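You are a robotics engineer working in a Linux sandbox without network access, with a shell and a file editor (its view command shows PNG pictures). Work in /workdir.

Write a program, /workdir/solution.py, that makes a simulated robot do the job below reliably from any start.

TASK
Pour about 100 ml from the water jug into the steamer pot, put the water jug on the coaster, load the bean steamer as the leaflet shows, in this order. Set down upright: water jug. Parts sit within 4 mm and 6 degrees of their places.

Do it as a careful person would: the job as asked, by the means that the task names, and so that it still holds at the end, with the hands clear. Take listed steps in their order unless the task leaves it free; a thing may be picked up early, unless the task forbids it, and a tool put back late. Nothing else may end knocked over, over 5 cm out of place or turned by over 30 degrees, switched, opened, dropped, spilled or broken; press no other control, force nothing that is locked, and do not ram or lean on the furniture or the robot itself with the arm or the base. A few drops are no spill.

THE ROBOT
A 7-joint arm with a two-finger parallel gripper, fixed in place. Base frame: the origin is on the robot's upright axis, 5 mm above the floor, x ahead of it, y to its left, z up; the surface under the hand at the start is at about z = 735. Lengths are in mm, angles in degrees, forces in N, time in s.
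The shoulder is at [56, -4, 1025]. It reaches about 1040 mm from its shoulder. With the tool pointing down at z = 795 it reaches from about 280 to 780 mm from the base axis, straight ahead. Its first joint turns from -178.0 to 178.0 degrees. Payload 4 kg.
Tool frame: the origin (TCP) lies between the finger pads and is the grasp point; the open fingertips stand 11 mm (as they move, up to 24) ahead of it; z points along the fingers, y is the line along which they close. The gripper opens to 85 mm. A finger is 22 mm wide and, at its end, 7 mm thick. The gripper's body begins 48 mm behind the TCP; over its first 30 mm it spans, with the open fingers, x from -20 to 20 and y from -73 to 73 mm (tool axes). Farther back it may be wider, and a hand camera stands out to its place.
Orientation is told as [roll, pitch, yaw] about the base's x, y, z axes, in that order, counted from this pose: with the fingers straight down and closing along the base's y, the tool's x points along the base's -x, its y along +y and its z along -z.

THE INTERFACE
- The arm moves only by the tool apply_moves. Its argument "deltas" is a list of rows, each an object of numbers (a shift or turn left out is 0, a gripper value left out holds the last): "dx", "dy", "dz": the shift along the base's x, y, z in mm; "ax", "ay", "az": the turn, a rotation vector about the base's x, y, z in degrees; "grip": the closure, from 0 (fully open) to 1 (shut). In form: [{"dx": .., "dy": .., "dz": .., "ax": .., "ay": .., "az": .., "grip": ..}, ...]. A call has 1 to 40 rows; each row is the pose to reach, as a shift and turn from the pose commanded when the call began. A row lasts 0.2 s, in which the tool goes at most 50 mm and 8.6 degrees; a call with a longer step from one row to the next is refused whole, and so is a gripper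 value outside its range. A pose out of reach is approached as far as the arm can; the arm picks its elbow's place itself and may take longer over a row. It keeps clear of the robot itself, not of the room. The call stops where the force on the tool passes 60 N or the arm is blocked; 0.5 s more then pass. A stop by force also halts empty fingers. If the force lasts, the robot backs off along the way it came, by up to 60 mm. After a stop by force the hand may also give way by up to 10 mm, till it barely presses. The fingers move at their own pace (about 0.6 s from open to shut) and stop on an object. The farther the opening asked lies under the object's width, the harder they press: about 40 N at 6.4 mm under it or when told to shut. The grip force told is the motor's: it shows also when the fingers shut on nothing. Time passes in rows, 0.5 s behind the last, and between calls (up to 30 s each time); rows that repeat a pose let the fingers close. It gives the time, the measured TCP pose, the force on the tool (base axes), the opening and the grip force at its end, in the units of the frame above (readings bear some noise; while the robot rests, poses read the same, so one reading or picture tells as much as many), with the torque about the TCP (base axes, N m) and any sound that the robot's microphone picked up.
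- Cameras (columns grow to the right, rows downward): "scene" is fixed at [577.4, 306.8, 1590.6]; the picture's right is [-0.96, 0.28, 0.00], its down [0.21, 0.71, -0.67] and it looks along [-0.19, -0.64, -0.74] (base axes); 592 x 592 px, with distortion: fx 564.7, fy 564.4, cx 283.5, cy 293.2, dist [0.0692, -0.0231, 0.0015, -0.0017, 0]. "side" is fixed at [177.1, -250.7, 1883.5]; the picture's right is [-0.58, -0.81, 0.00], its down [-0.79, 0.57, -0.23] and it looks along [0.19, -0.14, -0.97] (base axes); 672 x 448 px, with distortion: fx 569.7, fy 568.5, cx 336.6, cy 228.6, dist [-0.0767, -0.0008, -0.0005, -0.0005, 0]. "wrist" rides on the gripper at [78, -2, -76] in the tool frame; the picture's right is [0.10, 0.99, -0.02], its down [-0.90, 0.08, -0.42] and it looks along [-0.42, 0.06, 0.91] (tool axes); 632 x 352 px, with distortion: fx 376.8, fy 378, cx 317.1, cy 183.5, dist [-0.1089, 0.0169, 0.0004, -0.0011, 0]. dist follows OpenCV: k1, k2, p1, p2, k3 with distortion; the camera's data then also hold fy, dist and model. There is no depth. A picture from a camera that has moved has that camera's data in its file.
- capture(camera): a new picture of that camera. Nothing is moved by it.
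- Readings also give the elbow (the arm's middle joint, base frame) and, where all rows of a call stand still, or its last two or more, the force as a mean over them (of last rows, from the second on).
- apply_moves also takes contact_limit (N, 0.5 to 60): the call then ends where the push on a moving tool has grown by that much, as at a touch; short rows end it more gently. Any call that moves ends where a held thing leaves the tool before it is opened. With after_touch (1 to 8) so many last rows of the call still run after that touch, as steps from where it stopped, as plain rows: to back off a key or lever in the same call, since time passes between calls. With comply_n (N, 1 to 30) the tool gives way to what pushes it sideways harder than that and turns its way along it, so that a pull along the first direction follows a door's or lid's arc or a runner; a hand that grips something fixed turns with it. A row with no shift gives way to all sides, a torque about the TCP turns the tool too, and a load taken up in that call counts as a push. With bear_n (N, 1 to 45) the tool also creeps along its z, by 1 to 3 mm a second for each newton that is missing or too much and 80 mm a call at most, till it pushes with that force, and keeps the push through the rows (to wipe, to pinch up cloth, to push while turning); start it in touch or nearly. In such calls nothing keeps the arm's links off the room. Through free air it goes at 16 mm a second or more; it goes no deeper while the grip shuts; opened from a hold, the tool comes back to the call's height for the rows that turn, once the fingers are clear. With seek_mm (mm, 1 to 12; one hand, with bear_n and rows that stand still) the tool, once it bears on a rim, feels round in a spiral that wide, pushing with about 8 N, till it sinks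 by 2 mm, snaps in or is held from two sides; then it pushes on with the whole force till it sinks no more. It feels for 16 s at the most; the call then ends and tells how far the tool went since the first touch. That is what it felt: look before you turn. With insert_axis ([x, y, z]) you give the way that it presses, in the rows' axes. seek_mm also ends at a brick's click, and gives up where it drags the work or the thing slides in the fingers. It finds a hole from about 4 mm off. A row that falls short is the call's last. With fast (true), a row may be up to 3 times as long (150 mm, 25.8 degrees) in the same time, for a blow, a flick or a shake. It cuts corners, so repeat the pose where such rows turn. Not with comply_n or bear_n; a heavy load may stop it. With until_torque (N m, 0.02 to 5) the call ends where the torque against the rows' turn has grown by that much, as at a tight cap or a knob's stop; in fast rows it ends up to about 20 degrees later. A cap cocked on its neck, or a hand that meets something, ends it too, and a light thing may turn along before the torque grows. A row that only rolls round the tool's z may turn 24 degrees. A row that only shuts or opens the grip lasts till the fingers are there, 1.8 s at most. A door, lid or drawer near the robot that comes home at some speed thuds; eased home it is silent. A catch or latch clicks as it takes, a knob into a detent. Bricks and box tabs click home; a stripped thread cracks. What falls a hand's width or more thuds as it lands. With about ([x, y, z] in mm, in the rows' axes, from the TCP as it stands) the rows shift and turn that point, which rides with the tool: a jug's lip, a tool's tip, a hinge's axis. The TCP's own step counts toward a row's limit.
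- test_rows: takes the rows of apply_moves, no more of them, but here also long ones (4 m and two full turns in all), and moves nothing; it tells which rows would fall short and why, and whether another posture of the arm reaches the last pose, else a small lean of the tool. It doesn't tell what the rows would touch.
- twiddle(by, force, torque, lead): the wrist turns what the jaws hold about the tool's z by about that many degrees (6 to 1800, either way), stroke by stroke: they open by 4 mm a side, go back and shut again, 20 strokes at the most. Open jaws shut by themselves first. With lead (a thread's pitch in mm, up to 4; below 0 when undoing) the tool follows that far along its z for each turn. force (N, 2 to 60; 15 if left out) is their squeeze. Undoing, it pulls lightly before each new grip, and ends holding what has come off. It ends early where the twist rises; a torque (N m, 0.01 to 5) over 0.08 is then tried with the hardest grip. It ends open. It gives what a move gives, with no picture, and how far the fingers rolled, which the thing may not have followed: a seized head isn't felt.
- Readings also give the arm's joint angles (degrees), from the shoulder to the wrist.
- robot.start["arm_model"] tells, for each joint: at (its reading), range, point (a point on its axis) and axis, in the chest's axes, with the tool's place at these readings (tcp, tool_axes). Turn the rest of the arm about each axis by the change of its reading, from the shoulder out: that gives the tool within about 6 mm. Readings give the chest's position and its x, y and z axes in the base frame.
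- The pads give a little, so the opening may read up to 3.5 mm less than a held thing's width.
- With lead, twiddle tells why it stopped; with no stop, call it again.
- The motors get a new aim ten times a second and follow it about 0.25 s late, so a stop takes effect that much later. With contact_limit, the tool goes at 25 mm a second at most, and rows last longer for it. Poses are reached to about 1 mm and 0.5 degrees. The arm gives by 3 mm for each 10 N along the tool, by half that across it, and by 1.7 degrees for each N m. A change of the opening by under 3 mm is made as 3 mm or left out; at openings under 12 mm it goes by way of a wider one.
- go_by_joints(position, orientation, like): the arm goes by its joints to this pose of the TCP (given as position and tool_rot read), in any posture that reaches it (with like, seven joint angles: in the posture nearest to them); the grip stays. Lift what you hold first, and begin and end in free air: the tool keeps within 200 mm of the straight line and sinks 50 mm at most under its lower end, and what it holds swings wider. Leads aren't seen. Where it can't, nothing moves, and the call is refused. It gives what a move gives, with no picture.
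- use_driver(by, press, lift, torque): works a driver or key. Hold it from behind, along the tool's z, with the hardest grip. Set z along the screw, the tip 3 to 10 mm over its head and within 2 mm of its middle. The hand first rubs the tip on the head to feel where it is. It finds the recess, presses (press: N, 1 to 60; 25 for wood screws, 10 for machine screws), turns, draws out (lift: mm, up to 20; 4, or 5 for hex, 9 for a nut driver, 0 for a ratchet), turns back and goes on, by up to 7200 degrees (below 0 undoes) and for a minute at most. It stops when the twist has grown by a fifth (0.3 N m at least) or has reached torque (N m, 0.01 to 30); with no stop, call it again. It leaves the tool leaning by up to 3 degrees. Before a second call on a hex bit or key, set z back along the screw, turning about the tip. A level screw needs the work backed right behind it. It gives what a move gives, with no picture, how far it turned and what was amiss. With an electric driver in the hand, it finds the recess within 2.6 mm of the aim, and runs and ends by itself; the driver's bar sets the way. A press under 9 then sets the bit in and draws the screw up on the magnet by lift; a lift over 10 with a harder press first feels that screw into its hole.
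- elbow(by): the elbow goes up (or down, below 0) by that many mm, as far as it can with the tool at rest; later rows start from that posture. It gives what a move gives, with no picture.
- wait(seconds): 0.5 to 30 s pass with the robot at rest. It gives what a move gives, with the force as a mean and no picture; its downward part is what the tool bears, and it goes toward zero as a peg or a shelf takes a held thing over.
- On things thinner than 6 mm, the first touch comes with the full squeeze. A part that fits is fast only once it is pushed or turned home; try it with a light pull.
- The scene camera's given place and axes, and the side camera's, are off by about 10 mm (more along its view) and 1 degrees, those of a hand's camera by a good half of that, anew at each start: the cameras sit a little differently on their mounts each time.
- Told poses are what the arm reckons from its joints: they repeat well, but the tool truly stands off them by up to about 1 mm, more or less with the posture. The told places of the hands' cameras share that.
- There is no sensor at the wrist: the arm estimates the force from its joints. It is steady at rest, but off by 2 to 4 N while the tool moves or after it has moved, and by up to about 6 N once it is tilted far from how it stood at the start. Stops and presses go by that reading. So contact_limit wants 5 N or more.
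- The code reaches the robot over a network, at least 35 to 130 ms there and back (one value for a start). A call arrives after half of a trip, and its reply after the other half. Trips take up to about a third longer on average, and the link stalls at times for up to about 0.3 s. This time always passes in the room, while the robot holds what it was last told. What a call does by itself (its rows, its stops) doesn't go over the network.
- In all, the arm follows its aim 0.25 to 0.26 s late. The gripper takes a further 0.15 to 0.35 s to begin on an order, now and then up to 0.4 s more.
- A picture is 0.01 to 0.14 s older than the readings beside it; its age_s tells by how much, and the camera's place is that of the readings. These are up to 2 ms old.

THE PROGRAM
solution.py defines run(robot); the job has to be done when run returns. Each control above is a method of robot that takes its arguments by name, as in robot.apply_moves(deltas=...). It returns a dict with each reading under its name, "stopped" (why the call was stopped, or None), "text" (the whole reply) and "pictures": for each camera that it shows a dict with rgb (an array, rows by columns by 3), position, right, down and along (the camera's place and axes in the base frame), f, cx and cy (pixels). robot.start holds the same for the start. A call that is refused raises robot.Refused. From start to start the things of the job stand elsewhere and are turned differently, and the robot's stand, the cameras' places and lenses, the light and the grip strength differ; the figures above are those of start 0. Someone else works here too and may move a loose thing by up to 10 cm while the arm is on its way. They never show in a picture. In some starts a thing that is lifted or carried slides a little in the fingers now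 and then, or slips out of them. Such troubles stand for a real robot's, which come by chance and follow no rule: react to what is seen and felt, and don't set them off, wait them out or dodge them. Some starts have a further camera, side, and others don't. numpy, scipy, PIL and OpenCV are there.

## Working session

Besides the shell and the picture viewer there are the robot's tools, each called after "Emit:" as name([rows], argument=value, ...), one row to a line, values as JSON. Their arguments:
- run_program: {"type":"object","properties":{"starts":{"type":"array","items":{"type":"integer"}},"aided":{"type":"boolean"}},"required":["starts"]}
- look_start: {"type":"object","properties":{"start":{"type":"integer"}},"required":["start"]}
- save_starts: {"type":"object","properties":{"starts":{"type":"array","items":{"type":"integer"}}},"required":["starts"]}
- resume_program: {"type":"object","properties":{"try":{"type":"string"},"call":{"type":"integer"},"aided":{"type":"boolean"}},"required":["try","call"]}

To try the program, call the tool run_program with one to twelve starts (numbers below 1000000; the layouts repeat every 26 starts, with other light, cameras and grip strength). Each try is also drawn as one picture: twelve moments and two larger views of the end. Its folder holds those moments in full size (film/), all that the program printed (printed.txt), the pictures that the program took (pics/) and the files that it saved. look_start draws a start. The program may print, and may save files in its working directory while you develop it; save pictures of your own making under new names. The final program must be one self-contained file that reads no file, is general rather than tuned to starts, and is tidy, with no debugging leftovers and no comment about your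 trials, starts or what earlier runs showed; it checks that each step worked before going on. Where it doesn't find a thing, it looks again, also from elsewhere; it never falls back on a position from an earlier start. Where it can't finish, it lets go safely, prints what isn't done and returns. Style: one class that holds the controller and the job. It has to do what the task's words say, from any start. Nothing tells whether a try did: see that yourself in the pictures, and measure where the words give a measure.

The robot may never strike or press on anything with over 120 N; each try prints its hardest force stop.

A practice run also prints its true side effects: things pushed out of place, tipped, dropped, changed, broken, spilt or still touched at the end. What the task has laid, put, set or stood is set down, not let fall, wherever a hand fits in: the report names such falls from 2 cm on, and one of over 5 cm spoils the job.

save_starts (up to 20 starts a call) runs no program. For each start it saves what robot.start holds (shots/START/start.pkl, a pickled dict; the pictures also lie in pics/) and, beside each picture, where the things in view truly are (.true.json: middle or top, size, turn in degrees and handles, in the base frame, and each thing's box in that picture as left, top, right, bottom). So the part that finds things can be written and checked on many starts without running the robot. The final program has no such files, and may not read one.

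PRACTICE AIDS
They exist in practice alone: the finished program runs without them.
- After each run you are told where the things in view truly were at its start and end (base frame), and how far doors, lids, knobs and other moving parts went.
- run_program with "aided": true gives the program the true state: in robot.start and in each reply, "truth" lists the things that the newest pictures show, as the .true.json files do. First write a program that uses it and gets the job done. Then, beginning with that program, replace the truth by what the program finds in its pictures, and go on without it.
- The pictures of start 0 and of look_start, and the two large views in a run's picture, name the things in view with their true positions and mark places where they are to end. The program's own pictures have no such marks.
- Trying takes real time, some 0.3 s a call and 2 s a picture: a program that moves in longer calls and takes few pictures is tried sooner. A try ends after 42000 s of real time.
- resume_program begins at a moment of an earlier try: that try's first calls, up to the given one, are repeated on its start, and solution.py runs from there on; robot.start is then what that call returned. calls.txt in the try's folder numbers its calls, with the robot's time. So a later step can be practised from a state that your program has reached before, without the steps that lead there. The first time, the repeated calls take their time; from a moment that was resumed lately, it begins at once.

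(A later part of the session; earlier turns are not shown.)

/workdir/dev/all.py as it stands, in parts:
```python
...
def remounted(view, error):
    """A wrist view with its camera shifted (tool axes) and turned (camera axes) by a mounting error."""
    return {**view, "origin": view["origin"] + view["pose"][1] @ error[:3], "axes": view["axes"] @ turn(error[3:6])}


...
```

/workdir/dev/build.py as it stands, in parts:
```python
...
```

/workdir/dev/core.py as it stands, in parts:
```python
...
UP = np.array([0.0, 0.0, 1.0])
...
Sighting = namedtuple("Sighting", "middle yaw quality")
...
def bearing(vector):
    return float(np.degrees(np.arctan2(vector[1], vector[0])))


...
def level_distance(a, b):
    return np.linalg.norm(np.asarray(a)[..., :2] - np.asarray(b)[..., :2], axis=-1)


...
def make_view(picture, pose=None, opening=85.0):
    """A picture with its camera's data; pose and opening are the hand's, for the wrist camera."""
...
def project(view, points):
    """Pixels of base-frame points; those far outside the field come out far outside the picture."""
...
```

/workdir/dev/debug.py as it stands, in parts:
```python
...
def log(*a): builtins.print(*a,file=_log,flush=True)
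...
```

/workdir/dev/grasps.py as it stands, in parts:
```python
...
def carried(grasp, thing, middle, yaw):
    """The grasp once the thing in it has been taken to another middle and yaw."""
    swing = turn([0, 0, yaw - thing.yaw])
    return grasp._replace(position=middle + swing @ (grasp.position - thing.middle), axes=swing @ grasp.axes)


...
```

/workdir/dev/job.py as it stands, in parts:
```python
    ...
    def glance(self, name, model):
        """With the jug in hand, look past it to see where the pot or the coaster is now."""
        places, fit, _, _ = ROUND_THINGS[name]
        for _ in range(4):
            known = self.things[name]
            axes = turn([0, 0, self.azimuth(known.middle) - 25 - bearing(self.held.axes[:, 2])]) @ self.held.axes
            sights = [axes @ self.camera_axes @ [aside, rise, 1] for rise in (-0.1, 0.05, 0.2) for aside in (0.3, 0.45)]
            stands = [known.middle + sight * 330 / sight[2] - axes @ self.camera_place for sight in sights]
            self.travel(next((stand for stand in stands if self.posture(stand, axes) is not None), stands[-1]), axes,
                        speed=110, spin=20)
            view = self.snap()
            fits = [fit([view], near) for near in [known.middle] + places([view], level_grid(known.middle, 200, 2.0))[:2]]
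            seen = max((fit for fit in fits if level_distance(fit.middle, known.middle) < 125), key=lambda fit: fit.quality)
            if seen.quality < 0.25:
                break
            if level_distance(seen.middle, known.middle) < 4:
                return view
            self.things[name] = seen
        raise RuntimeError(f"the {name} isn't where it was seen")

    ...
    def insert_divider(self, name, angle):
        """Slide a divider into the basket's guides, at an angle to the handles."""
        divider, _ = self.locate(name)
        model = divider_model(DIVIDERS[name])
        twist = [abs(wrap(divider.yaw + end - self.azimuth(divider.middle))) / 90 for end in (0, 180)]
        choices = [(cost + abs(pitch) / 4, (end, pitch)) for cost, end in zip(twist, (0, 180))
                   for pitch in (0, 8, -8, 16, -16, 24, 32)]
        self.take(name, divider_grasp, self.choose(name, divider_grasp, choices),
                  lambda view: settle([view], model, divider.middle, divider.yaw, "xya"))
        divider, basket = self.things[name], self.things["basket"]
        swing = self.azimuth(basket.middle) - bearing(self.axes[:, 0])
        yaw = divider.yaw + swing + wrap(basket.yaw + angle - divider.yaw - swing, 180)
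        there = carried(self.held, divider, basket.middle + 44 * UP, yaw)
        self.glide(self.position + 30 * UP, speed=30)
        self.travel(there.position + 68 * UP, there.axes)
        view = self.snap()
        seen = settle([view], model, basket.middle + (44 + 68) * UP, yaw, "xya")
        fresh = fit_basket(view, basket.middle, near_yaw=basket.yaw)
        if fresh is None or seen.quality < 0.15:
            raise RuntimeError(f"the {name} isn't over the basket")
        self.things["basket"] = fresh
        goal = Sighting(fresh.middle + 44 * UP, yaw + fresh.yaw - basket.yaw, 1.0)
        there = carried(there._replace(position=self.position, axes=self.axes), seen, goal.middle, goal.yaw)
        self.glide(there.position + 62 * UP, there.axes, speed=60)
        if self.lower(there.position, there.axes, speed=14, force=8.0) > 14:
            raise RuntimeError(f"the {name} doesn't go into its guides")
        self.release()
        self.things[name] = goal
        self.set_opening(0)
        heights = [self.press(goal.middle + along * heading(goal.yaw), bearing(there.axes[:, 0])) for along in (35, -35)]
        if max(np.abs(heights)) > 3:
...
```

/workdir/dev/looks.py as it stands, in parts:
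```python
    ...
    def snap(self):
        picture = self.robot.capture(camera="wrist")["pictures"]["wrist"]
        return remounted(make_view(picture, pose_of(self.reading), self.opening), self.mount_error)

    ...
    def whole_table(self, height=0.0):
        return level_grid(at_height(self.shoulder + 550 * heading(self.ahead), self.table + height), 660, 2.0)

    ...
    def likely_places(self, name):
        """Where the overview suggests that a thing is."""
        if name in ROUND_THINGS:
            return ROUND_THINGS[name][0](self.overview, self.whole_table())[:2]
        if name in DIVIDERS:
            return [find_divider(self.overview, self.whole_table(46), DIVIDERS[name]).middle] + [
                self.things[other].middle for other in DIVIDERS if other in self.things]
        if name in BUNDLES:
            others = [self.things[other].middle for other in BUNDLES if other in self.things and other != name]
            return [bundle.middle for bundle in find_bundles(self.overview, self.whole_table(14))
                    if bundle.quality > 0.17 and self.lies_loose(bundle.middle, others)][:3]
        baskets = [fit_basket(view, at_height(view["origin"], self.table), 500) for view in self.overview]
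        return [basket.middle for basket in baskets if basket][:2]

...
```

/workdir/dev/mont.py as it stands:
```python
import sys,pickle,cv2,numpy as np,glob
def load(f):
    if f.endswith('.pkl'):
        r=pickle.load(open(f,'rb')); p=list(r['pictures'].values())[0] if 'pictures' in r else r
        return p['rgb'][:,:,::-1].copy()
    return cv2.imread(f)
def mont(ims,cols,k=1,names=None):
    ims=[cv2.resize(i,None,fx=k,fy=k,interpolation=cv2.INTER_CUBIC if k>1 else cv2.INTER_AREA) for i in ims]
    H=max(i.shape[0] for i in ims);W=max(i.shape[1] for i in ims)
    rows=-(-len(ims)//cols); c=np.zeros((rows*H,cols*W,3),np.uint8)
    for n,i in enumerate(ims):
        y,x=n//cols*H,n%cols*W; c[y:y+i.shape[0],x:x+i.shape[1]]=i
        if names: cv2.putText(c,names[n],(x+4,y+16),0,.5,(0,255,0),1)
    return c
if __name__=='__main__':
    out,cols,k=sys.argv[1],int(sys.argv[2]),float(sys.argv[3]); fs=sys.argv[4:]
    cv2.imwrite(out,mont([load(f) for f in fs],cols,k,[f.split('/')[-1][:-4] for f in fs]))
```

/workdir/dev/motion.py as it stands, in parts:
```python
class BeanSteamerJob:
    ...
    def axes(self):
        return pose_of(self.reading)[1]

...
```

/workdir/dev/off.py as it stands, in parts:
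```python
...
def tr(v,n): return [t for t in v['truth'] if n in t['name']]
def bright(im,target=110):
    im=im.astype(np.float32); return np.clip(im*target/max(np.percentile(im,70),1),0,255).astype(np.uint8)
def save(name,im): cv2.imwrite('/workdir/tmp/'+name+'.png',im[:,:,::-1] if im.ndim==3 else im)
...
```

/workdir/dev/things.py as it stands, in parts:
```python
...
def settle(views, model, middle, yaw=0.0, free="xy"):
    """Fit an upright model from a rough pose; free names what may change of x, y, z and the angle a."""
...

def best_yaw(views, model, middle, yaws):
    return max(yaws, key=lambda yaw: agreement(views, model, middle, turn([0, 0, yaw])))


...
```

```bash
open('/workdir/dev/motion.py','w').write(s)
E
cat > dev/debug.py <<'E'

import pickle,builtins,sys,traceback,os
_log=open('log.txt','w')
def log(*a): builtins.print(*a,file=_log,flush=True)
def print(*a): log('PRINT',*a); builtins.print(*a)
np.set_printoptions(precision=1,suppress=True,linewidth=220)
class Proxy:
    def __init__(s,r): s.r=r; s.start=r.start; s.Refused=r.Refused; s.n=0; s.pics=[]; s.job=None; s.truth=[]
    def __getattr__(s,name):
        def call(**k):
            who='/'.join(f.name for f in traceback.extract_stack()[:-1] if hasattr(BeanSteamerJob,f.name) and f.name not in('run','attempt','follow'))
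            try: r=getattr(s.r,name)(**k)
            except s.Refused as e: log('REFUSED',who,e); raise
            s.n+=1
            if name=='capture':
                s.truth=r.get('truth') or []; j=s.job
                s.pics.append(dict(who=who,cam={a:b for a,b in r['pictures'][k['camera']].items() if a!='rgb'},pose=pose_of(j.reading) if k['camera']=='wrist' else None,opening=j.opening,mount=j.mount_error,table=j.table,truth=s.truth,things={a:tuple(b) for a,b in j.things.items()},held=j.held and tuple(j.held)))
                log(f'#{s.n} PIC{len(s.pics)}',who)
            else:
                ex={a:b for a,b in r.items() if 'sound' in a}
                log(f'#{s.n}',who,'t',r['t'],r['position'],r['tool_rot'],'F',r['force'],'w',r['grip_width'],r['grip_force'],'q',[int(x) for x in r['joint angles']],('STOP '+r['stopped']) if r['stopped'] else '',ex or '', r['text'][:300].replace('\n',' ') if 'seek_mm' in k else '')
            return r
        return call
def fmt(x):
    if isinstance(x,Sighting): return f'<{x.middle} {x.yaw:.1f} q{x.quality:.2f}>'
    if isinstance(x,dict): return 'view'
    if isinstance(x,tuple): return '('+', '.join(map(fmt,x))+')'
    return f'{x:.2f}' if isinstance(x,float) else str(x)
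def err(px,name,t):
    T=[u for u in px.truth if name.split()[-1] in u['name']]
    if not T or t is None: return ''
    u=min(T,key=lambda u:level_distance(u['centre'],t.middle));c=np.array(u['centre'])
    if 'bundle' not in name: c[2]=u['foot_top_z']['divider' in name]
    if name=='jug': c=c-11.3*heading(u['yaw'])
    return f"err {t.middle-c} {wrap(t.yaw-u['yaw'],90):.1f} tilt {u['tilt']}"
def traced(n):
    f=getattr(BeanSteamerJob,n)
    def g(s,*a,**k):
        r=f(s,*a,**k); nm=a[0] if a and isinstance(a[0],str) else ''
        log('  =',n,nm,fmt(r),err(s.robot,nm,r[0]) if n.startswith('inspect_') and nm else fmt(s.things[nm])+err(s.robot,nm,s.things[nm]) if n=='take' else ''); return r
    setattr(BeanSteamerJob,n,g)
for n in 'inspect_round inspect_basket inspect_divider inspect_bundle choose lower press free_place jug_in_hand take'.split():
    if hasattr(BeanSteamerJob,n): traced(n)
def tracef(n):
    f=globals()[n]
    def g(*a,**k):
        r=f(*a,**k); who=sys._getframe(1).f_code.co_name
        if hasattr(BeanSteamerJob,who): log('  =',who,n,fmt(r),f'moved {r.middle-a[2]} {r.yaw-(a[3] if len(a)>3 else 0):.1f}' if n=='settle' else '')
        return r
    globals()[n]=g
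for n in 'calibrate water_level water_volume settle fit_basket'.split(): tracef(n)
def run(robot):
    px=Proxy(robot); first=0
    if 'arm_model' in robot.start and robot.start['t']<1: job=BeanSteamerJob(px)
    else:
        job=BeanSteamerJob.__new__(BeanSteamerJob); first,d=pickle.loads(STATE); job.__dict__.update(d); job.robot=px; job.overview=[]
        job.things={a:Sighting(*b) for a,b in d['things'].items()}; job.held=d['held'] and Grasp(*d['held']); job.reading=robot.wait(seconds=0.5)
    px.job=job; att=job.attempt; steps=job.steps(); job.steps=lambda:steps[first:LAST]; states={}
    def attempt(what,step):
        i=[w for w,_ in steps].index(what); log('=====',i,what,'call',px.n)
        d={a:b for a,b in job.__dict__.items() if a not in('robot','overview','attempt','steps','reading')}; d['things']={a:tuple(b) for a,b in job.things.items()}; d['held']=job.held and tuple(job.held)
        states[i]=pickle.dumps((i,d)); return att(what,step)
    job.attempt=attempt
    try: job.run()
    finally: pickle.dump((px.pics,states),open('meta.pkl','wb'))
E
cat > dev/build.py <<'E'
import sys,pickle
s=''.join(open(f'/workdir/dev/{n}.py').read() for n in 'core vision things grasps motion looks job'.split())
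open('/workdir/dev/all.py','w').write(s)
if sys.argv[1]!='final':
    s+=open('/workdir/dev/debug.py').read()+f"\nLAST={sys.argv[2] if len(sys.argv)>2 else None}\n"
    if len(sys.argv)>3: s+='STATE='+repr(pickle.load(open(sys.argv[3]+'/meta.pkl','rb'))[1][int(sys.argv[4])])+'\n'
compile(s,'s','exec');open('/workdir/solution.py','w').write(s)
E
python3 dev/build.py dev && wc solution.py
```

```text
 1435  8651 73707 solution.py
```

Emit:
run_program(starts=[12], aided=true)

```text
start 12: the program ran to its end; ended at 764 s after 398 calls; force stops 0; side effects: none; picture: runs/010_start12/film.png
truly, at the start (base frame, mm): water jug middle [637.0, -487.0, 784.0], turned -91.0 degrees; steamer pot middle [630.0, -86.0, 772.0], turned -85.0 degrees; coaster middle [496.0, -454.0, 740.0], turned -84.0 degrees; steamer basket middle [604.0, 102.0, 767.0], turned -86.0 degrees; steamer lid middle [639.0, 340.0, 765.0], turned -84.0 degrees; steamer divider middle [558.0, -300.0, 765.0], turned -175.0 degrees; steamer divider middle [562.0, -342.0, 765.0], turned -175.0 degrees; green bean bundle middle [463.0, -223.0, 756.0], turned -13.0 degrees; green bean bundle middle [774.0, -345.0, 748.0], turned -10.0 degrees; green bean bundle middle [343.0, -246.0, 748.0], turned -100.0 degrees; green bean bundle middle [684.0, -225.0, 748.0], turned -1.0 degrees
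truly, at the end (base frame, mm): water jug middle [489.0, -462.0, 790.0], turned -131.0 degrees; steamer pot middle [630.0, -86.0, 772.0], turned -85.0 degrees; coaster middle [496.0, -454.0, 740.0], turned -84.0 degrees; steamer basket middle [628.0, -86.0, 827.0], turned -85.0 degrees; steamer lid middle [639.0, 340.0, 765.0], turned -84.0 degrees; steamer divider middle [628.0, -87.0, 821.0], turned 95.0 degrees; steamer divider middle [564.0, -340.0, 765.0], turned -174.0 degrees; green bean bundle middle [463.0, -223.0, 756.0], turned -13.0 degrees; green bean bundle middle [774.0, -345.0, 748.0], turned -10.0 degrees; green bean bundle middle [343.0, -246.0, 748.0], turned -100.0 degrees; green bean bundle middle [684.0, -225.0, 748.0], turned -1.0 degrees; small cutting board middle [556.0, -279.0, 748.0], turned -84.0 degrees; leaflet middle [886.0, -101.0, 869.0], turned -93.0 degrees
Trying to put in the blue divider: the blue divider doesn't go into its guides.
Trying to put in the blue divider: the blue divider doesn't go into its guides.
Trying to put in the yellow divider: the yellow divider doesn't go into its guides.
Trying to put in the yellow divider: the yellow divider doesn't go into its guides.
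Trying to put in the yellow divider: the yellow divider doesn't go into its guides.
Trying to put in the yellow divider: the yellow divider doesn't go into its guides.
Not done: put in the yellow divider; lay in the first bundle; lay in the second bundle; lay in the third bundle; lay in the fourth bundle; put on the lid.
```

```bash
cd /workdir && grep -E "^  =|=====|STOP|PRINT|REFUS" runs/010_start12/log.txt | cut -c1-250 | head -75; ls runs/010_start12 runs/010_start12/pics | head -20
```

```text
===== 0 calibrate the camera call 0
  = calibrate_camera calibrate ([13.4  0.8 -8.  -0.1  0.  -0.1], [604.  102.6 740. ], [0.3 0.8 0.9 1.4 0.9 0.4 0.8 0.8]) 
  = calibrate_camera fit_basket <[603.9 102.9 736. ] 3.8 q1.00> 
===== 1 find the things call 50
  = inspect_round lid (<[639.2 340.4 736. ] 0.0 q0.72>, view) err [ 0.2  0.4 -1. ] -6.0 tilt 0
  = inspect_round fit_basket None 
  = inspect_round pot (<[629.8 -85.  736. ] 5.0 q0.56>, view) err [-0.2  1.  -1. ] -0.0 tilt 0
  = inspect_divider settle <[ 557.5 -299.   782. ] 5.5 q0.78> moved [-0.1 -0.6  0. ] 0.5
  = inspect_divider blue divider (<[ 557.5 -299.   782. ] 5.5 q0.78>, view) err [-0.5  1.  -3. ] 0.5 tilt 0
  = inspect_divider settle <[ 561.6 -341.3  782. ] 5.5 q0.69> moved [0.1 0.5 0. ] 0.5
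  = inspect_divider yellow divider (<[ 561.6 -341.3  782. ] 5.5 q0.69>, view) err [-0.4  0.7 -3. ] 0.5 tilt 0
  = inspect_round jug (<[ 637.4 -475.6  736. ] 269.4 q0.42>, view) err [ 0.2  0.1 -1. ] 0.4 tilt 0
  = inspect_round coaster (<[ 495.7 -453.8  736. ] 0.0 q0.61>, view) err [-0.3  0.2 -1. ] -6.0 tilt 0
  = inspect_bundle settle <[ 343.  -245.7  750. ] 80.7 q0.68> moved [1.  0.6 0. ] 0.7
  = inspect_bundle first bundle (<[ 343.  -245.7  750. ] 80.7 q0.68>, view) err [-0.   0.3  2. ] 0.7 tilt 0
  = inspect_bundle settle <[ 683.5 -224.9  750. ] 0.5 q0.68> moved [ 0.1 -0.6  0. ] 0.5
  = inspect_bundle second bundle (<[ 683.5 -224.9  750. ] 0.5 q0.68>, view) err [-0.5  0.1  2. ] 1.5 tilt 0
  = inspect_bundle settle <[ 462.5 -222.8  750. ] 166.3 q0.65> moved [ 0.6 -1.5  0. ] -3.7
  = inspect_bundle third bundle (<[ 462.5 -222.8  750. ] 166.3 q0.65>, view) err [-0.5  0.2 -6. ] -0.7 tilt 0
  = inspect_bundle settle <[ 773.8 -344.3  750. ] 169.8 q0.68> moved [-1.1 -0.5  0. ] -0.2
  = inspect_bundle fourth bundle (<[ 773.8 -344.3  750. ] 169.8 q0.68>, view) err [-0.2  0.7  2. ] -0.2 tilt 0
===== 2 pour the water call 93
  = inspect_round fit_basket None 
  = inspect_round pot (<[630.1 -85.2 736. ] 4.9 q0.57>, view) err [ 0.1  0.8 -1. ] -0.1 tilt 0
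  = inspect_round coaster (<[ 495.7 -453.4  736. ] 0.0 q0.61>, view) err [-0.3  0.6 -1. ] -6.0 tilt 0
  = choose first bundle (180, 0, 0) 
  = choose second bundle (0, 0, 0) 
  = choose third bundle (180, 0, 0) 
  = choose fourth bundle (180, 20, 0) 
  = inspect_round jug (<[ 637.5 -475.4  736. ] 269.0 q0.42>, view) err [ 0.4  0.3 -1. ] 0.0 tilt 0
  = inspect_jug settle <[ 637.8 -475.6  735.6] 268.4 q0.38> moved [ 0.3 -0.2 -0.4] -0.6
  = inspect_jug water_level (39.00, 0.25) 
  = inspect_jug water_volume 121.20 
  = take jug None <[ 638.3 -476.2  736. ] 269.0 q0.35>err [ 1.1 -0.5 -1. ] 0.0 tilt 0
  = lower  -0.10 
  = inspect_round jug (<[ 636.4 -475.6  736. ] 238.4 q0.42>, view) err [-0.6  0.8 -1. ] 0.4 tilt 0
  = take jug None <[ 637.9 -475.8  736. ] 238.4 q0.30>err [ 0.9  0.6 -1. ] 0.4 tilt 0
  = jug_in_hand  <[494.3 312.8 910.3] -124.3 q0.33> 
  = pour settle <[629.4 -84.8 736. ] 4.9 q0.19> moved [-0.7  0.4  0. ] 0.0
===== 3 put the jug on the coaster call 147
  = jug_in_hand  <[563.1 -78.4 909.3] -161.7 q0.31> 
#153 park_jug/lower/glide t 292.0 [441.9, -493.5, 797.9] [-8.4, 65.7, 130.2] F [-5.2, 1.7, -0.3] w 9.9 53.5 q [-56, 59, 7, 122, 21, -70, -9] STOP stopped in row 20: the force on the tool changed by as much as was asked; the commanded pose now lies on
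  = lower  -0.16 
  = inspect_round jug (<[ 495.5 -453.2  742. ] 229.4 q0.45>, view) err [-0.9  0.3 -1. ] 0.4 tilt 0
  = park_jug settle <[ 495.5 -452.9  736. ] 0.0 q0.35> moved [-0.3  0.6  0. ] 0.0
===== 4 set the basket on the pot call 160
  = inspect_round fit_basket None 
  = inspect_round pot (<[630.2 -85.2 736. ] 4.9 q0.55>, view) err [ 0.2  0.8 -1. ] -0.1 tilt 0
  = choose first bundle (180, 0, 0) 
  = choose second bundle (0, 0, 0) 
  = choose third bundle (180, 0, 0) 
  = choose fourth bundle (180, 20, 0) 
  = inspect_basket fit_basket <[604.  102.8 736. ] 3.8 q1.00> 
  = inspect_basket basket (<[604.  102.8 736. ] 3.8 q1.00>, view) err [-0.   0.8 -1. ] -0.2 tilt 0
  = choose basket (135, -90, 0) 
  = take basket None <[603.9 102.4 736. ] 3.8 q0.95>err [-0.1  0.4 -1. ] -0.2 tilt 0
#186 stack_basket/lower/glide t 349.3 [570.1, -32.9, 851.6] [0.8, -0.6, -130.1] F [-1.2, 0.1, -0.5] w 4.1 50.7 q [-11, 39, -12, 89, 11, 52, 44] STOP stopped in row 14: the force on the tool changed by as much as was asked; the commanded pose now lies
  = lower  0.19 
  = inspect_basket fit_basket <[630.7 -84.3 796. ] 5.0 q0.99> 
  = inspect_basket basket (<[630.7 -84.3 796. ] 5.0 q0.99>, view) err [-0.3  0.7 -1. ] 0.0 tilt 0
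===== 5 put in the blue divider call 193
  = inspect_divider settle <[ 557.7 -299.4  782. ] 5.6 q0.78> moved [ 0.2 -0.4  0. ] 0.6
  = inspect_divider blue divider (<[ 557.7 -299.4  782. ] 5.6 q0.78>, view) err [-0.3  0.6 -3. ] 0.6 tilt 0
  = choose blue divider (0, 0) 
  = take blue divider None <[ 556.2 -299.7  782. ] 5.5 q0.79>err [-1.8  0.3 -3. ] 0.5 tilt 0
  = insert_divider settle <[633.2 -85.6 908. ] -86.9 q0.36> moved [ 2.5 -1.3  0. ] -1.9
  = insert_divider fit_basket <[630.9 -83.9 796. ] 4.9 q0.82> 
#214 insert_divider/lower/glide t 395.6 [631.3, -98.8, 885.9] [0.0, -0.4, 97.5] F [-0.5, 0.6, 2.9] w 4.1 49.3 q [-1, 44, 16, 70, -13, 66, -63] STOP stopped in row 13: the force on the tool changed by as much as was asked; the commanded pose now lies 
  = lower  39.00 
PRINT Trying to put in the blue divider: the blue divider doesn't go into its guides.
#219 let_go/set_down/lower/glide t 413.4 [573.1, -297.9, 788.2] [0.0, -0.1, -174.0] F [-0.9, -0.1, 1.7] w 4.1 49.4 q [-31, 53, -1, 71, 1, 55, 35] STOP stopped in row 18: the force on the tool changed by as much as was asked; the commanded pose now li
  = lower  -0.10 
  = inspect_divider settle <[ 557.5 -298.8  782. ] 6.0 q0.78> moved [1.3 0.8 0. ] 1.0
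  = inspect_divider blue divider (<[ 557.5 -298.8  782. ] 6.0 q0.78>, view) err [ 0.5  0.2 -3. ] -0.0 tilt 0
  = choose blue divider (0, 0) 
runs/010_start12:
calls.txt
film
film.png
log.txt
meta.pkl
pics
printed.txt
solution.py

runs/010_start12/pics:
000_scene.json
000_scene.png
000_side.json
000_side.png
000_wrist.json
000_wrist.png
005_wrist.json
005_wrist.png
008_wrist.json
```

```bash
cd /workdir && sed -i "s#^exec(.*#exec(''.join(open(f'/workdir/dev/{n}.py').read() for n in 'core vision things grasps motion looks job'.split()))#" dev/off.py && cat >> dev/off.py <<'E'
def pics(run,who=''):
    run=glob.glob('/workdir/runs/'+run)[0];M=pickle.load(open(run+'/meta.pkl','rb'))[0];F=sorted([f for f in glob.glob(run+'/pics/*.png') if '/000_' not in f],key=lambda f:int(f.split('/')[-1].split('_')[0]))[-len(M):];out=[]
    assert len(F)==len(M),(len(F),len(M))
    for i,(m,f) in enumerate(zip(M,F)):
        if not re.search(who,m['who']): continue
        v=make_view({**m['cam'],'rgb':cv2.imread(f)[:,:,::-1]},m['pose'],m['opening'])
        if m['pose'] is not None: v=remounted(v,m['mount'])
        v.update(truth=m['truth'],name=f"{i+1} {m['who'].split('/')[0]}",table=m['table'],things={a:Sighting(*b) for a,b in m['things'].items()},held=m['held'],i=i+1);out.append(v)
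    return out
def dots(im,v,P,c=(255,255,0)):
    for p in project(v,P).reshape(-1,2): cv2.circle(im,tuple(np.round(np.clip(p,-9,2000)*4).astype(int).tolist()),2,c,-1,cv2.LINE_AA,2)
    return im
import re
E
cat > dev/lg <<'E'
#!/bin/bash
grep -E "${2:-^  =|=====|STOP|PRINT|REFUS}" /workdir/runs/$1/log.txt | sed -E 's/stopped in row ([0-9]+): the force on the tool changed by as much.*/touch r\1/; s/  +/ /g' | cut -c1-${3:-230}
E
chmod +x dev/lg; dev/lg 010_start12 "insert_divider (settle|fit)|= lower|press|take .* div" | tail -26
cat > tmp/d.py <<'E'
import sys;sys.path.insert(0,'dev')
from off import *
V=pics('010*','insert_divider/snap|glance|^pour/snap')
save('a',mont([bright(v['rgb'],130) for v in V[:4]+[V[4],V[7]]],2,1.1,[v['name'] for v in V]))
for v in V[4:]: print(v['pose'][0],[(t['centre'],t['yaw'],t['tilt']) for t in tr(v,'divider')+tr(v,'basket')])
E
python3 tmp/d.py
```

```text
 = press 0.37 
#281 insert_divider/press/glide t 534.4 [628.4, -48.4, 884.8] [0.3, 0.0, 96.0] F [-1.1, -0.1, 1.2] w 0.0 43.5 q [4, 43, 18, 73, -13, 65, -69] 
#282 insert_divider/press/lower/glide t 538.0 [628.3, -49.0, 864.0] [-0.3, 0.0, 95.6] F [-0.3, -0.1, 9.5] w 0.0 43.6 q [4, 44, 17, 75, -14, 61, -69] 
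 = lower 0.37 
#283 insert_divider/press/glide t 539.1 [627.1, -49.0, 880.9] [0.0, 0.0, 95.7] F [-0.9, -0.4, 1.0] w 0.0 43.1 q [4, 43, 18, 74, -13, 64, -69] 
 = press 0.37 
 = take yellow divider None <[ 561.2 -341.1 782. ] 5.6 q0.69>err [-0.8 -0.1 -3. ] -0.4 tilt 0
 = insert_divider settle <[633.7 -80.3 908. ] 1.8 q0.42> moved [3. 3.3 0. ] -3.0
 = insert_divider fit_basket <[629.4 -84.3 796. ] 5.8 q0.43> 
 = lower 37.50 
 = lower 0.00 
 = take yellow divider None <[ 560.8 -339.9 782. ] 5.3 q0.70>err [-1.2 0.1 -3. ] 0.3 tilt 0
 = insert_divider settle <[631.8 -80.6 908. ] 2.6 q0.43> moved [2.4 3.7 0. ] -3.2
 = insert_divider fit_basket <[627.6 -85.5 796. ] 5.1 q0.45> 
 = lower 18.00 
 = lower 0.20 
 = take yellow divider None <[ 561.2 -339.8 782. ] 5.5 q0.70>err [-0.8 0.2 -3. ] 0.5 tilt 0
 = insert_divider settle <[630.8 -81.2 908. ] 1.7 q0.43> moved [3.1 4.2 0. ] -3.4
 = insert_divider fit_basket <[627.6 -85.8 796. ] 4.9 q0.45> 
 = lower 39.50 
 = lower 0.10 
 = take yellow divider None <[ 562.1 -340.3 782. ] 5.8 q0.70>err [-0.9 0.7 -3. ] -0.2 tilt 0
 = insert_divider settle <[631.9 -82.5 908. ] 2.1 q0.43> moved [4.3 3.3 0. ] -2.8
 = insert_divider fit_basket <[627.7 -86.1 796. ] 4.8 q0.44> 
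 = lower 42.50 
 = lower -0.10 
[ 632.2 -100.9  914.9] [([631.0, -86.0, 891.0], 95.0, 0), ([562.0, -342.0, 765.0], -174.0, 0), ([631.0, -85.0, 827.0], -85.0, 0)]
[ 632.1 -100.9  913.8] [([631.0, -84.0, 890.0], 94.0, 0), ([562.0, -342.0, 765.0], -174.0, 0), ([631.0, -85.0, 827.0], -85.0, 0)]
[ 632.3 -100.4  913. ] [([631.0, -84.0, 890.0], 95.0, 0), ([562.0, -341.0, 765.0], -174.0, 0), ([631.0, -85.0, 827.0], -85.0, 0)]
[647.9 -81.9 914.8] [([630.0, -85.0, 821.0], 96.0, 0), ([632.0, -83.0, 892.0], -176.0, 0), ([630.0, -85.0, 827.0], -84.0, 0)]
[646.4 -82.8 914.2] [([629.0, -86.0, 821.0], 95.0, 0), ([631.0, -85.0, 891.0], -174.0, 0), ([629.0, -86.0, 827.0], -85.0, 0)]
[644.5 -83.6 914.2] [([628.0, -87.0, 821.0], 95.0, 0), ([629.0, -85.0, 890.0], -175.0, 0), ([628.0, -86.0, 827.0], -85.0, 0)]
[644.9 -84.4 913.6] [([628.0, -87.0, 821.0], 95.0, 0), ([629.0, -86.0, 890.0], -175.0, 0), ([628.0, -86.0, 827.0], -85.0, 0)]
```

View /workdir/tmp/a.png

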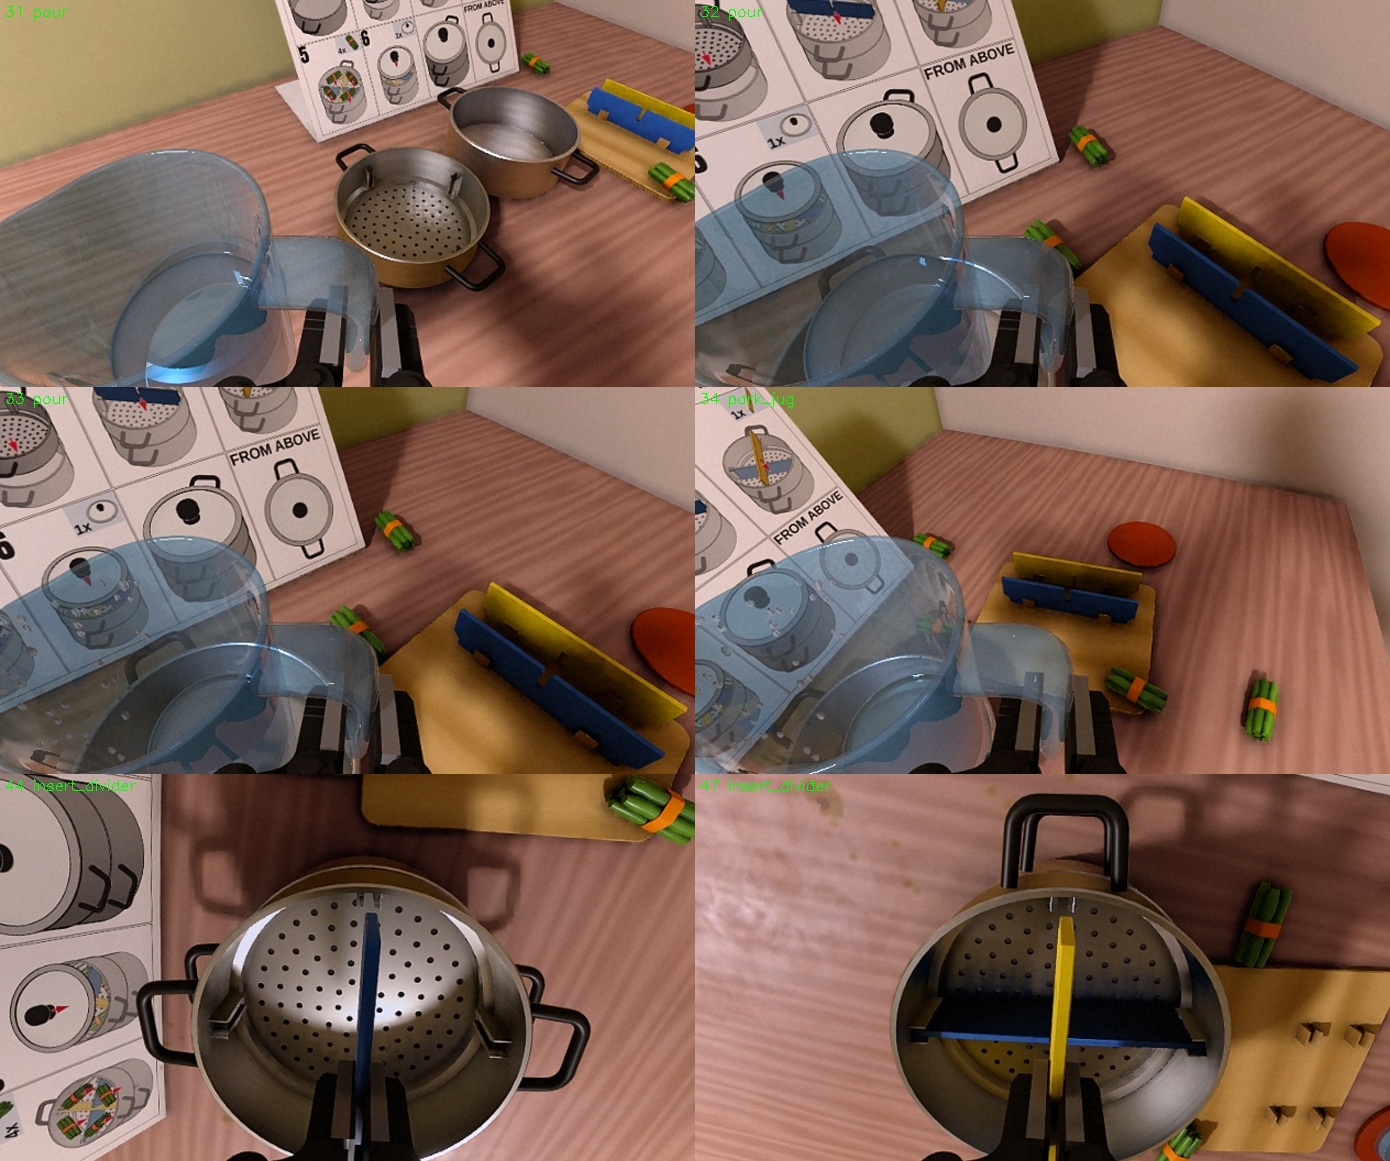

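```bash
cd /workdir && cat > dev/ed.py <<'E'
def rep(name,*pairs):
    p=f'/workdir/dev/{name}.py';s=open(p).read()
    for a,b in zip(pairs[::2],pairs[1::2]):
        assert s.count(a)==1,(name,s.count(a),a);s=s.replace(a,b)
    open(p,'w').write(s)
def put(name,text):
    """replace functions/methods by name"""
    import re
    p=f'/workdir/dev/{name}.py';s=open(p).read()
    m=re.match(r'\n*( *)def (\w+)',text);ind,fn=m.groups()
    a=s.index(f'\n{ind}def {fn}(')+1
    e=re.search(r'\n\n+ {0,%d}[^ \n]'%len(ind),s[a:]);b=a+e.start() if e else len(s.rstrip('\n'))
    open(p,'w').write(s[:a]+text.strip('\n')+s[b:])
E
python3 - <<'E'
import sys;sys.path.insert(0,'/workdir/dev')
from ed import *
rep('looks','whole_table(46)','whole_table(48)')
rep('job','''for rise in (-0.1, 0.05, 0.2) for aside in (0.3, 0.45)]''','''for rise in (0.15, 0.05, -0.05, -0.15)]''','[aside, rise, 1]','[0.45, rise, 1]','sight * 330','sight * 310',
'''lambda view: settle([view], model, divider.middle, divider.yaw, "xya"))''','''lambda view: confirmed(view, model, divider))''',
'''        divider, basket = self.things[name], self.things["basket"]
''','''        basket, across = self.things["basket"], self.axes[:, 1]
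        divider = Sighting(divider.middle + across * (across @ (self.position - divider.middle)),
                           bearing(self.axes[:, 0]), 1.0)
        self.snap()
''',
'''        seen = settle([view], model, basket.middle + (44 + 68) * UP, yaw, "xya")
''','',' or seen.quality < 0.15:\n            raise RuntimeError(f"the {name} isn\'t over',':\n            raise RuntimeError(f"the {name} isn\'t over',
'''carried(there._replace(position=self.position, axes=self.axes), seen, goal.middle, goal.yaw)''','''carried(self.held, divider, goal.middle, goal.yaw)''')
rep('things','''def best_yaw(''','''def confirmed(view, model, thing):
    """A thing as it was seen before, if a new view still shows it there; or None."""
    seen = settle([view], model, thing.middle, thing.yaw)
    return thing if seen.quality > 0.15 and level_distance(seen.middle, thing.middle) < 4 else None


def best_yaw(''')
E
python3 dev/build.py dev
```

```text
(no output)
```

Emit:
run_program(starts=[12,30,27,35], aided=true)

```text
start 12: the program ran to its end; ended at 791 s after 430 calls; force stops 0; side effects: none; picture: runs/011_start12/film.png
truly, at the start (base frame, mm): water jug middle [637.0, -487.0, 784.0], turned -91.0 degrees; steamer pot middle [630.0, -86.0, 772.0], turned -85.0 degrees; coaster middle [496.0, -454.0, 740.0], turned -84.0 degrees; steamer basket middle [604.0, 102.0, 767.0], turned -86.0 degrees; steamer lid middle [639.0, 340.0, 765.0], turned -84.0 degrees; steamer divider middle [558.0, -300.0, 765.0], turned -175.0 degrees; steamer divider middle [562.0, -342.0, 765.0], turned -175.0 degrees; green bean bundle middle [463.0, -223.0, 756.0], turned -13.0 degrees; green bean bundle middle [774.0, -345.0, 748.0], turned -10.0 degrees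; green bean bundle middle [343.0, -246.0, 748.0], turned -100.0 degrees; green bean bundle middle [684.0, -225.0, 748.0], turned -1.0 degrees
truly, at the end (base frame, mm): water jug middle [488.0, -463.0, 790.0], turned -131.0 degrees; steamer pot middle [658.0, -98.0, 772.0], turned -85.0 degrees; coaster middle [496.0, -454.0, 740.0], turned -84.0 degrees; steamer basket middle [658.0, -96.0, 827.0], turned -84.0 degrees; steamer lid middle [659.0, -96.0, 878.0], turned -123.0 degrees; steamer divider middle [658.0, -96.0, 821.0], turned 96.0 degrees; steamer divider middle [658.0, -96.0, 821.0], turned -174.0 degrees; green bean bundle middle [619.0, -64.0, 812.0], turned 49.0 degrees; green bean bundle middle [626.0, -137.0, 812.0], turned -39.0 degrees; green bean bundle middle [693.0, -56.0, 812.0], turned -40.0 degrees; green bean bundle middle [698.0, -128.0, 812.0], turned 49.0 degrees; leaflet middle [886.0, -101.0, 869.0], turned -93.0 degrees; small cutting board middle [557.0, -280.0, 748.0], turned -85.0 degrees
The water is poured, the jug is on the coaster and the steamer is loaded.

start 30: the program ran to its end; ended at 450 s after 240 calls; force stops 0; side effects: none; picture: runs/011_start30/film.png
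truly, at the start (base frame, mm): water jug middle [666.0, -467.0, 785.0], turned -110.0 degrees; steamer pot middle [658.0, -69.0, 773.0], turned -110.0 degrees; coaster middle [525.0, -433.0, 741.0], turned -93.0 degrees; steamer basket middle [636.0, 153.0, 768.0], turned -82.0 degrees; steamer lid middle [659.0, 362.0, 766.0], turned -94.0 degrees; steamer divider middle [620.0, -297.0, 766.0], turned 170.0 degrees; steamer divider middle [613.0, -339.0, 766.0], turned 170.0 degrees; green bean bundle middle [420.0, -465.0, 749.0], turned -64.0 degrees; green bean bundle middle [484.0, -550.0, 749.0], turned 11.0 degrees; green bean bundle middle [435.0, -191.0, 749.0], turned 148.0 degrees; green bean bundle middle [391.0, -263.0, 749.0], turned -38.0 degrees
truly, at the end (base frame, mm): water jug middle [673.0, -465.0, 785.0], turned -110.0 degrees; steamer pot middle [587.0, -23.0, 773.0], turned -109.0 degrees; coaster middle [525.0, -433.0, 741.0], turned -93.0 degrees; steamer basket middle [636.0, 153.0, 768.0], turned -82.0 degrees; steamer lid middle [659.0, 362.0, 766.0], turned -94.0 degrees; steamer divider middle [620.0, -297.0, 766.0], turned 170.0 degrees; steamer divider middle [613.0, -339.0, 766.0], turned 170.0 degrees; green bean bundle middle [420.0, -465.0, 749.0], turned -64.0 degrees; green bean bundle middle [484.0, -550.0, 749.0], turned 11.0 degrees; green bean bundle middle [435.0, -191.0, 749.0], turned 148.0 degrees; green bean bundle middle [391.0, -263.0, 749.0], turned -38.0 degrees; small cutting board middle [624.0, -278.0, 749.0], turned -100.0 degrees
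Trying to pour the water: the pot isn't under the jug.
Trying to pour the water: the pot isn't under the jug.
Trying to pour the water: the pot isn't under the jug.
Trying to pour the water: the pot isn't under the jug.
Not done: pour the water; put the jug on the coaster; set the basket on the pot; put in the blue divider; put in the yellow divider; lay in the first bundle; lay in the second bundle; lay in the third bundle; lay in the fourth bundle; put on the lid.

start 27: the program ran to its end; ended at 295 s after 182 calls; force stops 0; side effects: none; picture: runs/011_start27/film.png
truly, at the start (base frame, mm): water jug middle [671.0, -376.0, 778.0], turned -77.0 degrees; steamer pot middle [625.0, 33.0, 766.0], turned -81.0 degrees; coaster middle [532.0, -361.0, 734.0], turned -105.0 degrees; steamer basket middle [626.0, 219.0, 761.0], turned -108.0 degrees; steamer lid middle [539.0, 430.0, 759.0], turned -110.0 degrees; steamer divider middle [610.0, -184.0, 759.0], turned -174.0 degrees; steamer divider middle [599.0, -226.0, 759.0], turned 173.0 degrees; green bean bundle middle [444.0, -156.0, 742.0], turned -91.0 degrees; green bean bundle middle [545.0, -118.0, 750.0], turned 98.0 degrees; green bean bundle middle [710.0, -119.0, 750.0], turned -48.0 degrees; green bean bundle middle [755.0, -349.0, 742.0], turned 126.0 degrees
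truly, at the end (base frame, mm): water jug middle [671.0, -379.0, 778.0], turned -79.0 degrees; steamer pot middle [675.0, 57.0, 766.0], turned -81.0 degrees; coaster middle [532.0, -361.0, 734.0], turned -105.0 degrees; steamer basket middle [626.0, 219.0, 761.0], turned -108.0 degrees; steamer lid middle [539.0, 430.0, 759.0], turned -110.0 degrees; steamer divider middle [610.0, -184.0, 759.0], turned -174.0 degrees; steamer divider middle [599.0, -226.0, 759.0], turned 173.0 degrees; green bean bundle middle [444.0, -156.0, 742.0], turned -91.0 degrees; green bean bundle middle [545.0, -118.0, 750.0], turned 98.0 degrees; green bean bundle middle [710.0, -119.0, 750.0], turned -48.0 degrees; green bean bundle middle [755.0, -349.0, 742.0], turned 126.0 degrees; small cutting board middle [607.0, -165.0, 742.0], turned -97.0 degrees
Trying to pour the water: the fingers didn't close on the jug.
Trying to pour the water: the fingers didn't close on the jug.
Trying to pour the water: the fingers didn't close on the jug.
Trying to pour the water: the fingers didn't close on the jug.
Not done: pour the water; put the jug on the coaster; set the basket on the pot; put in the blue divider; put in the yellow divider; lay in the first bundle; lay in the second bundle; lay in the third bundle; lay in the fourth bundle; put on the lid.

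start 35: the program ran to its end; ended at 508 s after 258 calls; force stops 0; side effects: none; picture: runs/011_start35/film.png
truly, at the start (base frame, mm): water jug middle [629.0, -515.0, 789.0], turned -98.0 degrees; steamer pot middle [592.0, -118.0, 776.0], turned -92.0 degrees; coaster middle [494.0, -465.0, 744.0], turned -108.0 degrees; steamer basket middle [635.0, 76.0, 771.0], turned -109.0 degrees; steamer lid middle [625.0, 316.0, 770.0], turned -121.0 degrees; steamer divider middle [550.0, -316.0, 769.0], turned 166.0 degrees; steamer divider middle [540.0, -357.0, 769.0], turned 166.0 degrees; green bean bundle middle [554.0, -506.0, 753.0], turned -133.0 degrees; green bean bundle middle [378.0, -272.0, 753.0], turned -44.0 degrees; green bean bundle middle [390.0, -443.0, 753.0], turned -167.0 degrees; green bean bundle middle [737.0, -402.0, 753.0], turned 126.0 degrees; small cutting board middle [554.0, -297.0, 752.0], turned -104.0 degrees
truly, at the end (base frame, mm): water jug middle [633.0, -515.0, 789.0], turned -119.0 degrees; steamer pot middle [592.0, -118.0, 776.0], turned -92.0 degrees; coaster middle [494.0, -465.0, 744.0], turned -108.0 degrees; steamer basket middle [635.0, 76.0, 771.0], turned -109.0 degrees; steamer lid middle [625.0, 316.0, 770.0], turned -121.0 degrees; steamer divider middle [550.0, -316.0, 769.0], turned 166.0 degrees; steamer divider middle [540.0, -357.0, 769.0], turned 166.0 degrees; green bean bundle middle [554.0, -506.0, 753.0], turned -133.0 degrees; green bean bundle middle [378.0, -272.0, 753.0], turned -44.0 degrees; green bean bundle middle [390.0, -443.0, 753.0], turned -167.0 degrees; green bean bundle middle [737.0, -402.0, 753.0], turned 126.0 degrees; small cutting board middle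 [554.0, -297.0, 752.0], turned -104.0 degrees
Trying to pour the water: the pot isn't under the jug.
Trying to pour the water: the pot isn't under the jug.
Trying to pour the water: the pot isn't under the jug.
Trying to pour the water: the pot isn't under the jug.
Not done: pour the water; put the jug on the coaster; set the basket on the pot; put in the blue divider; put in the yellow divider; lay in the first bundle; lay in the second bundle; lay in the third bundle; lay in the fourth bundle; put on the lid.
```

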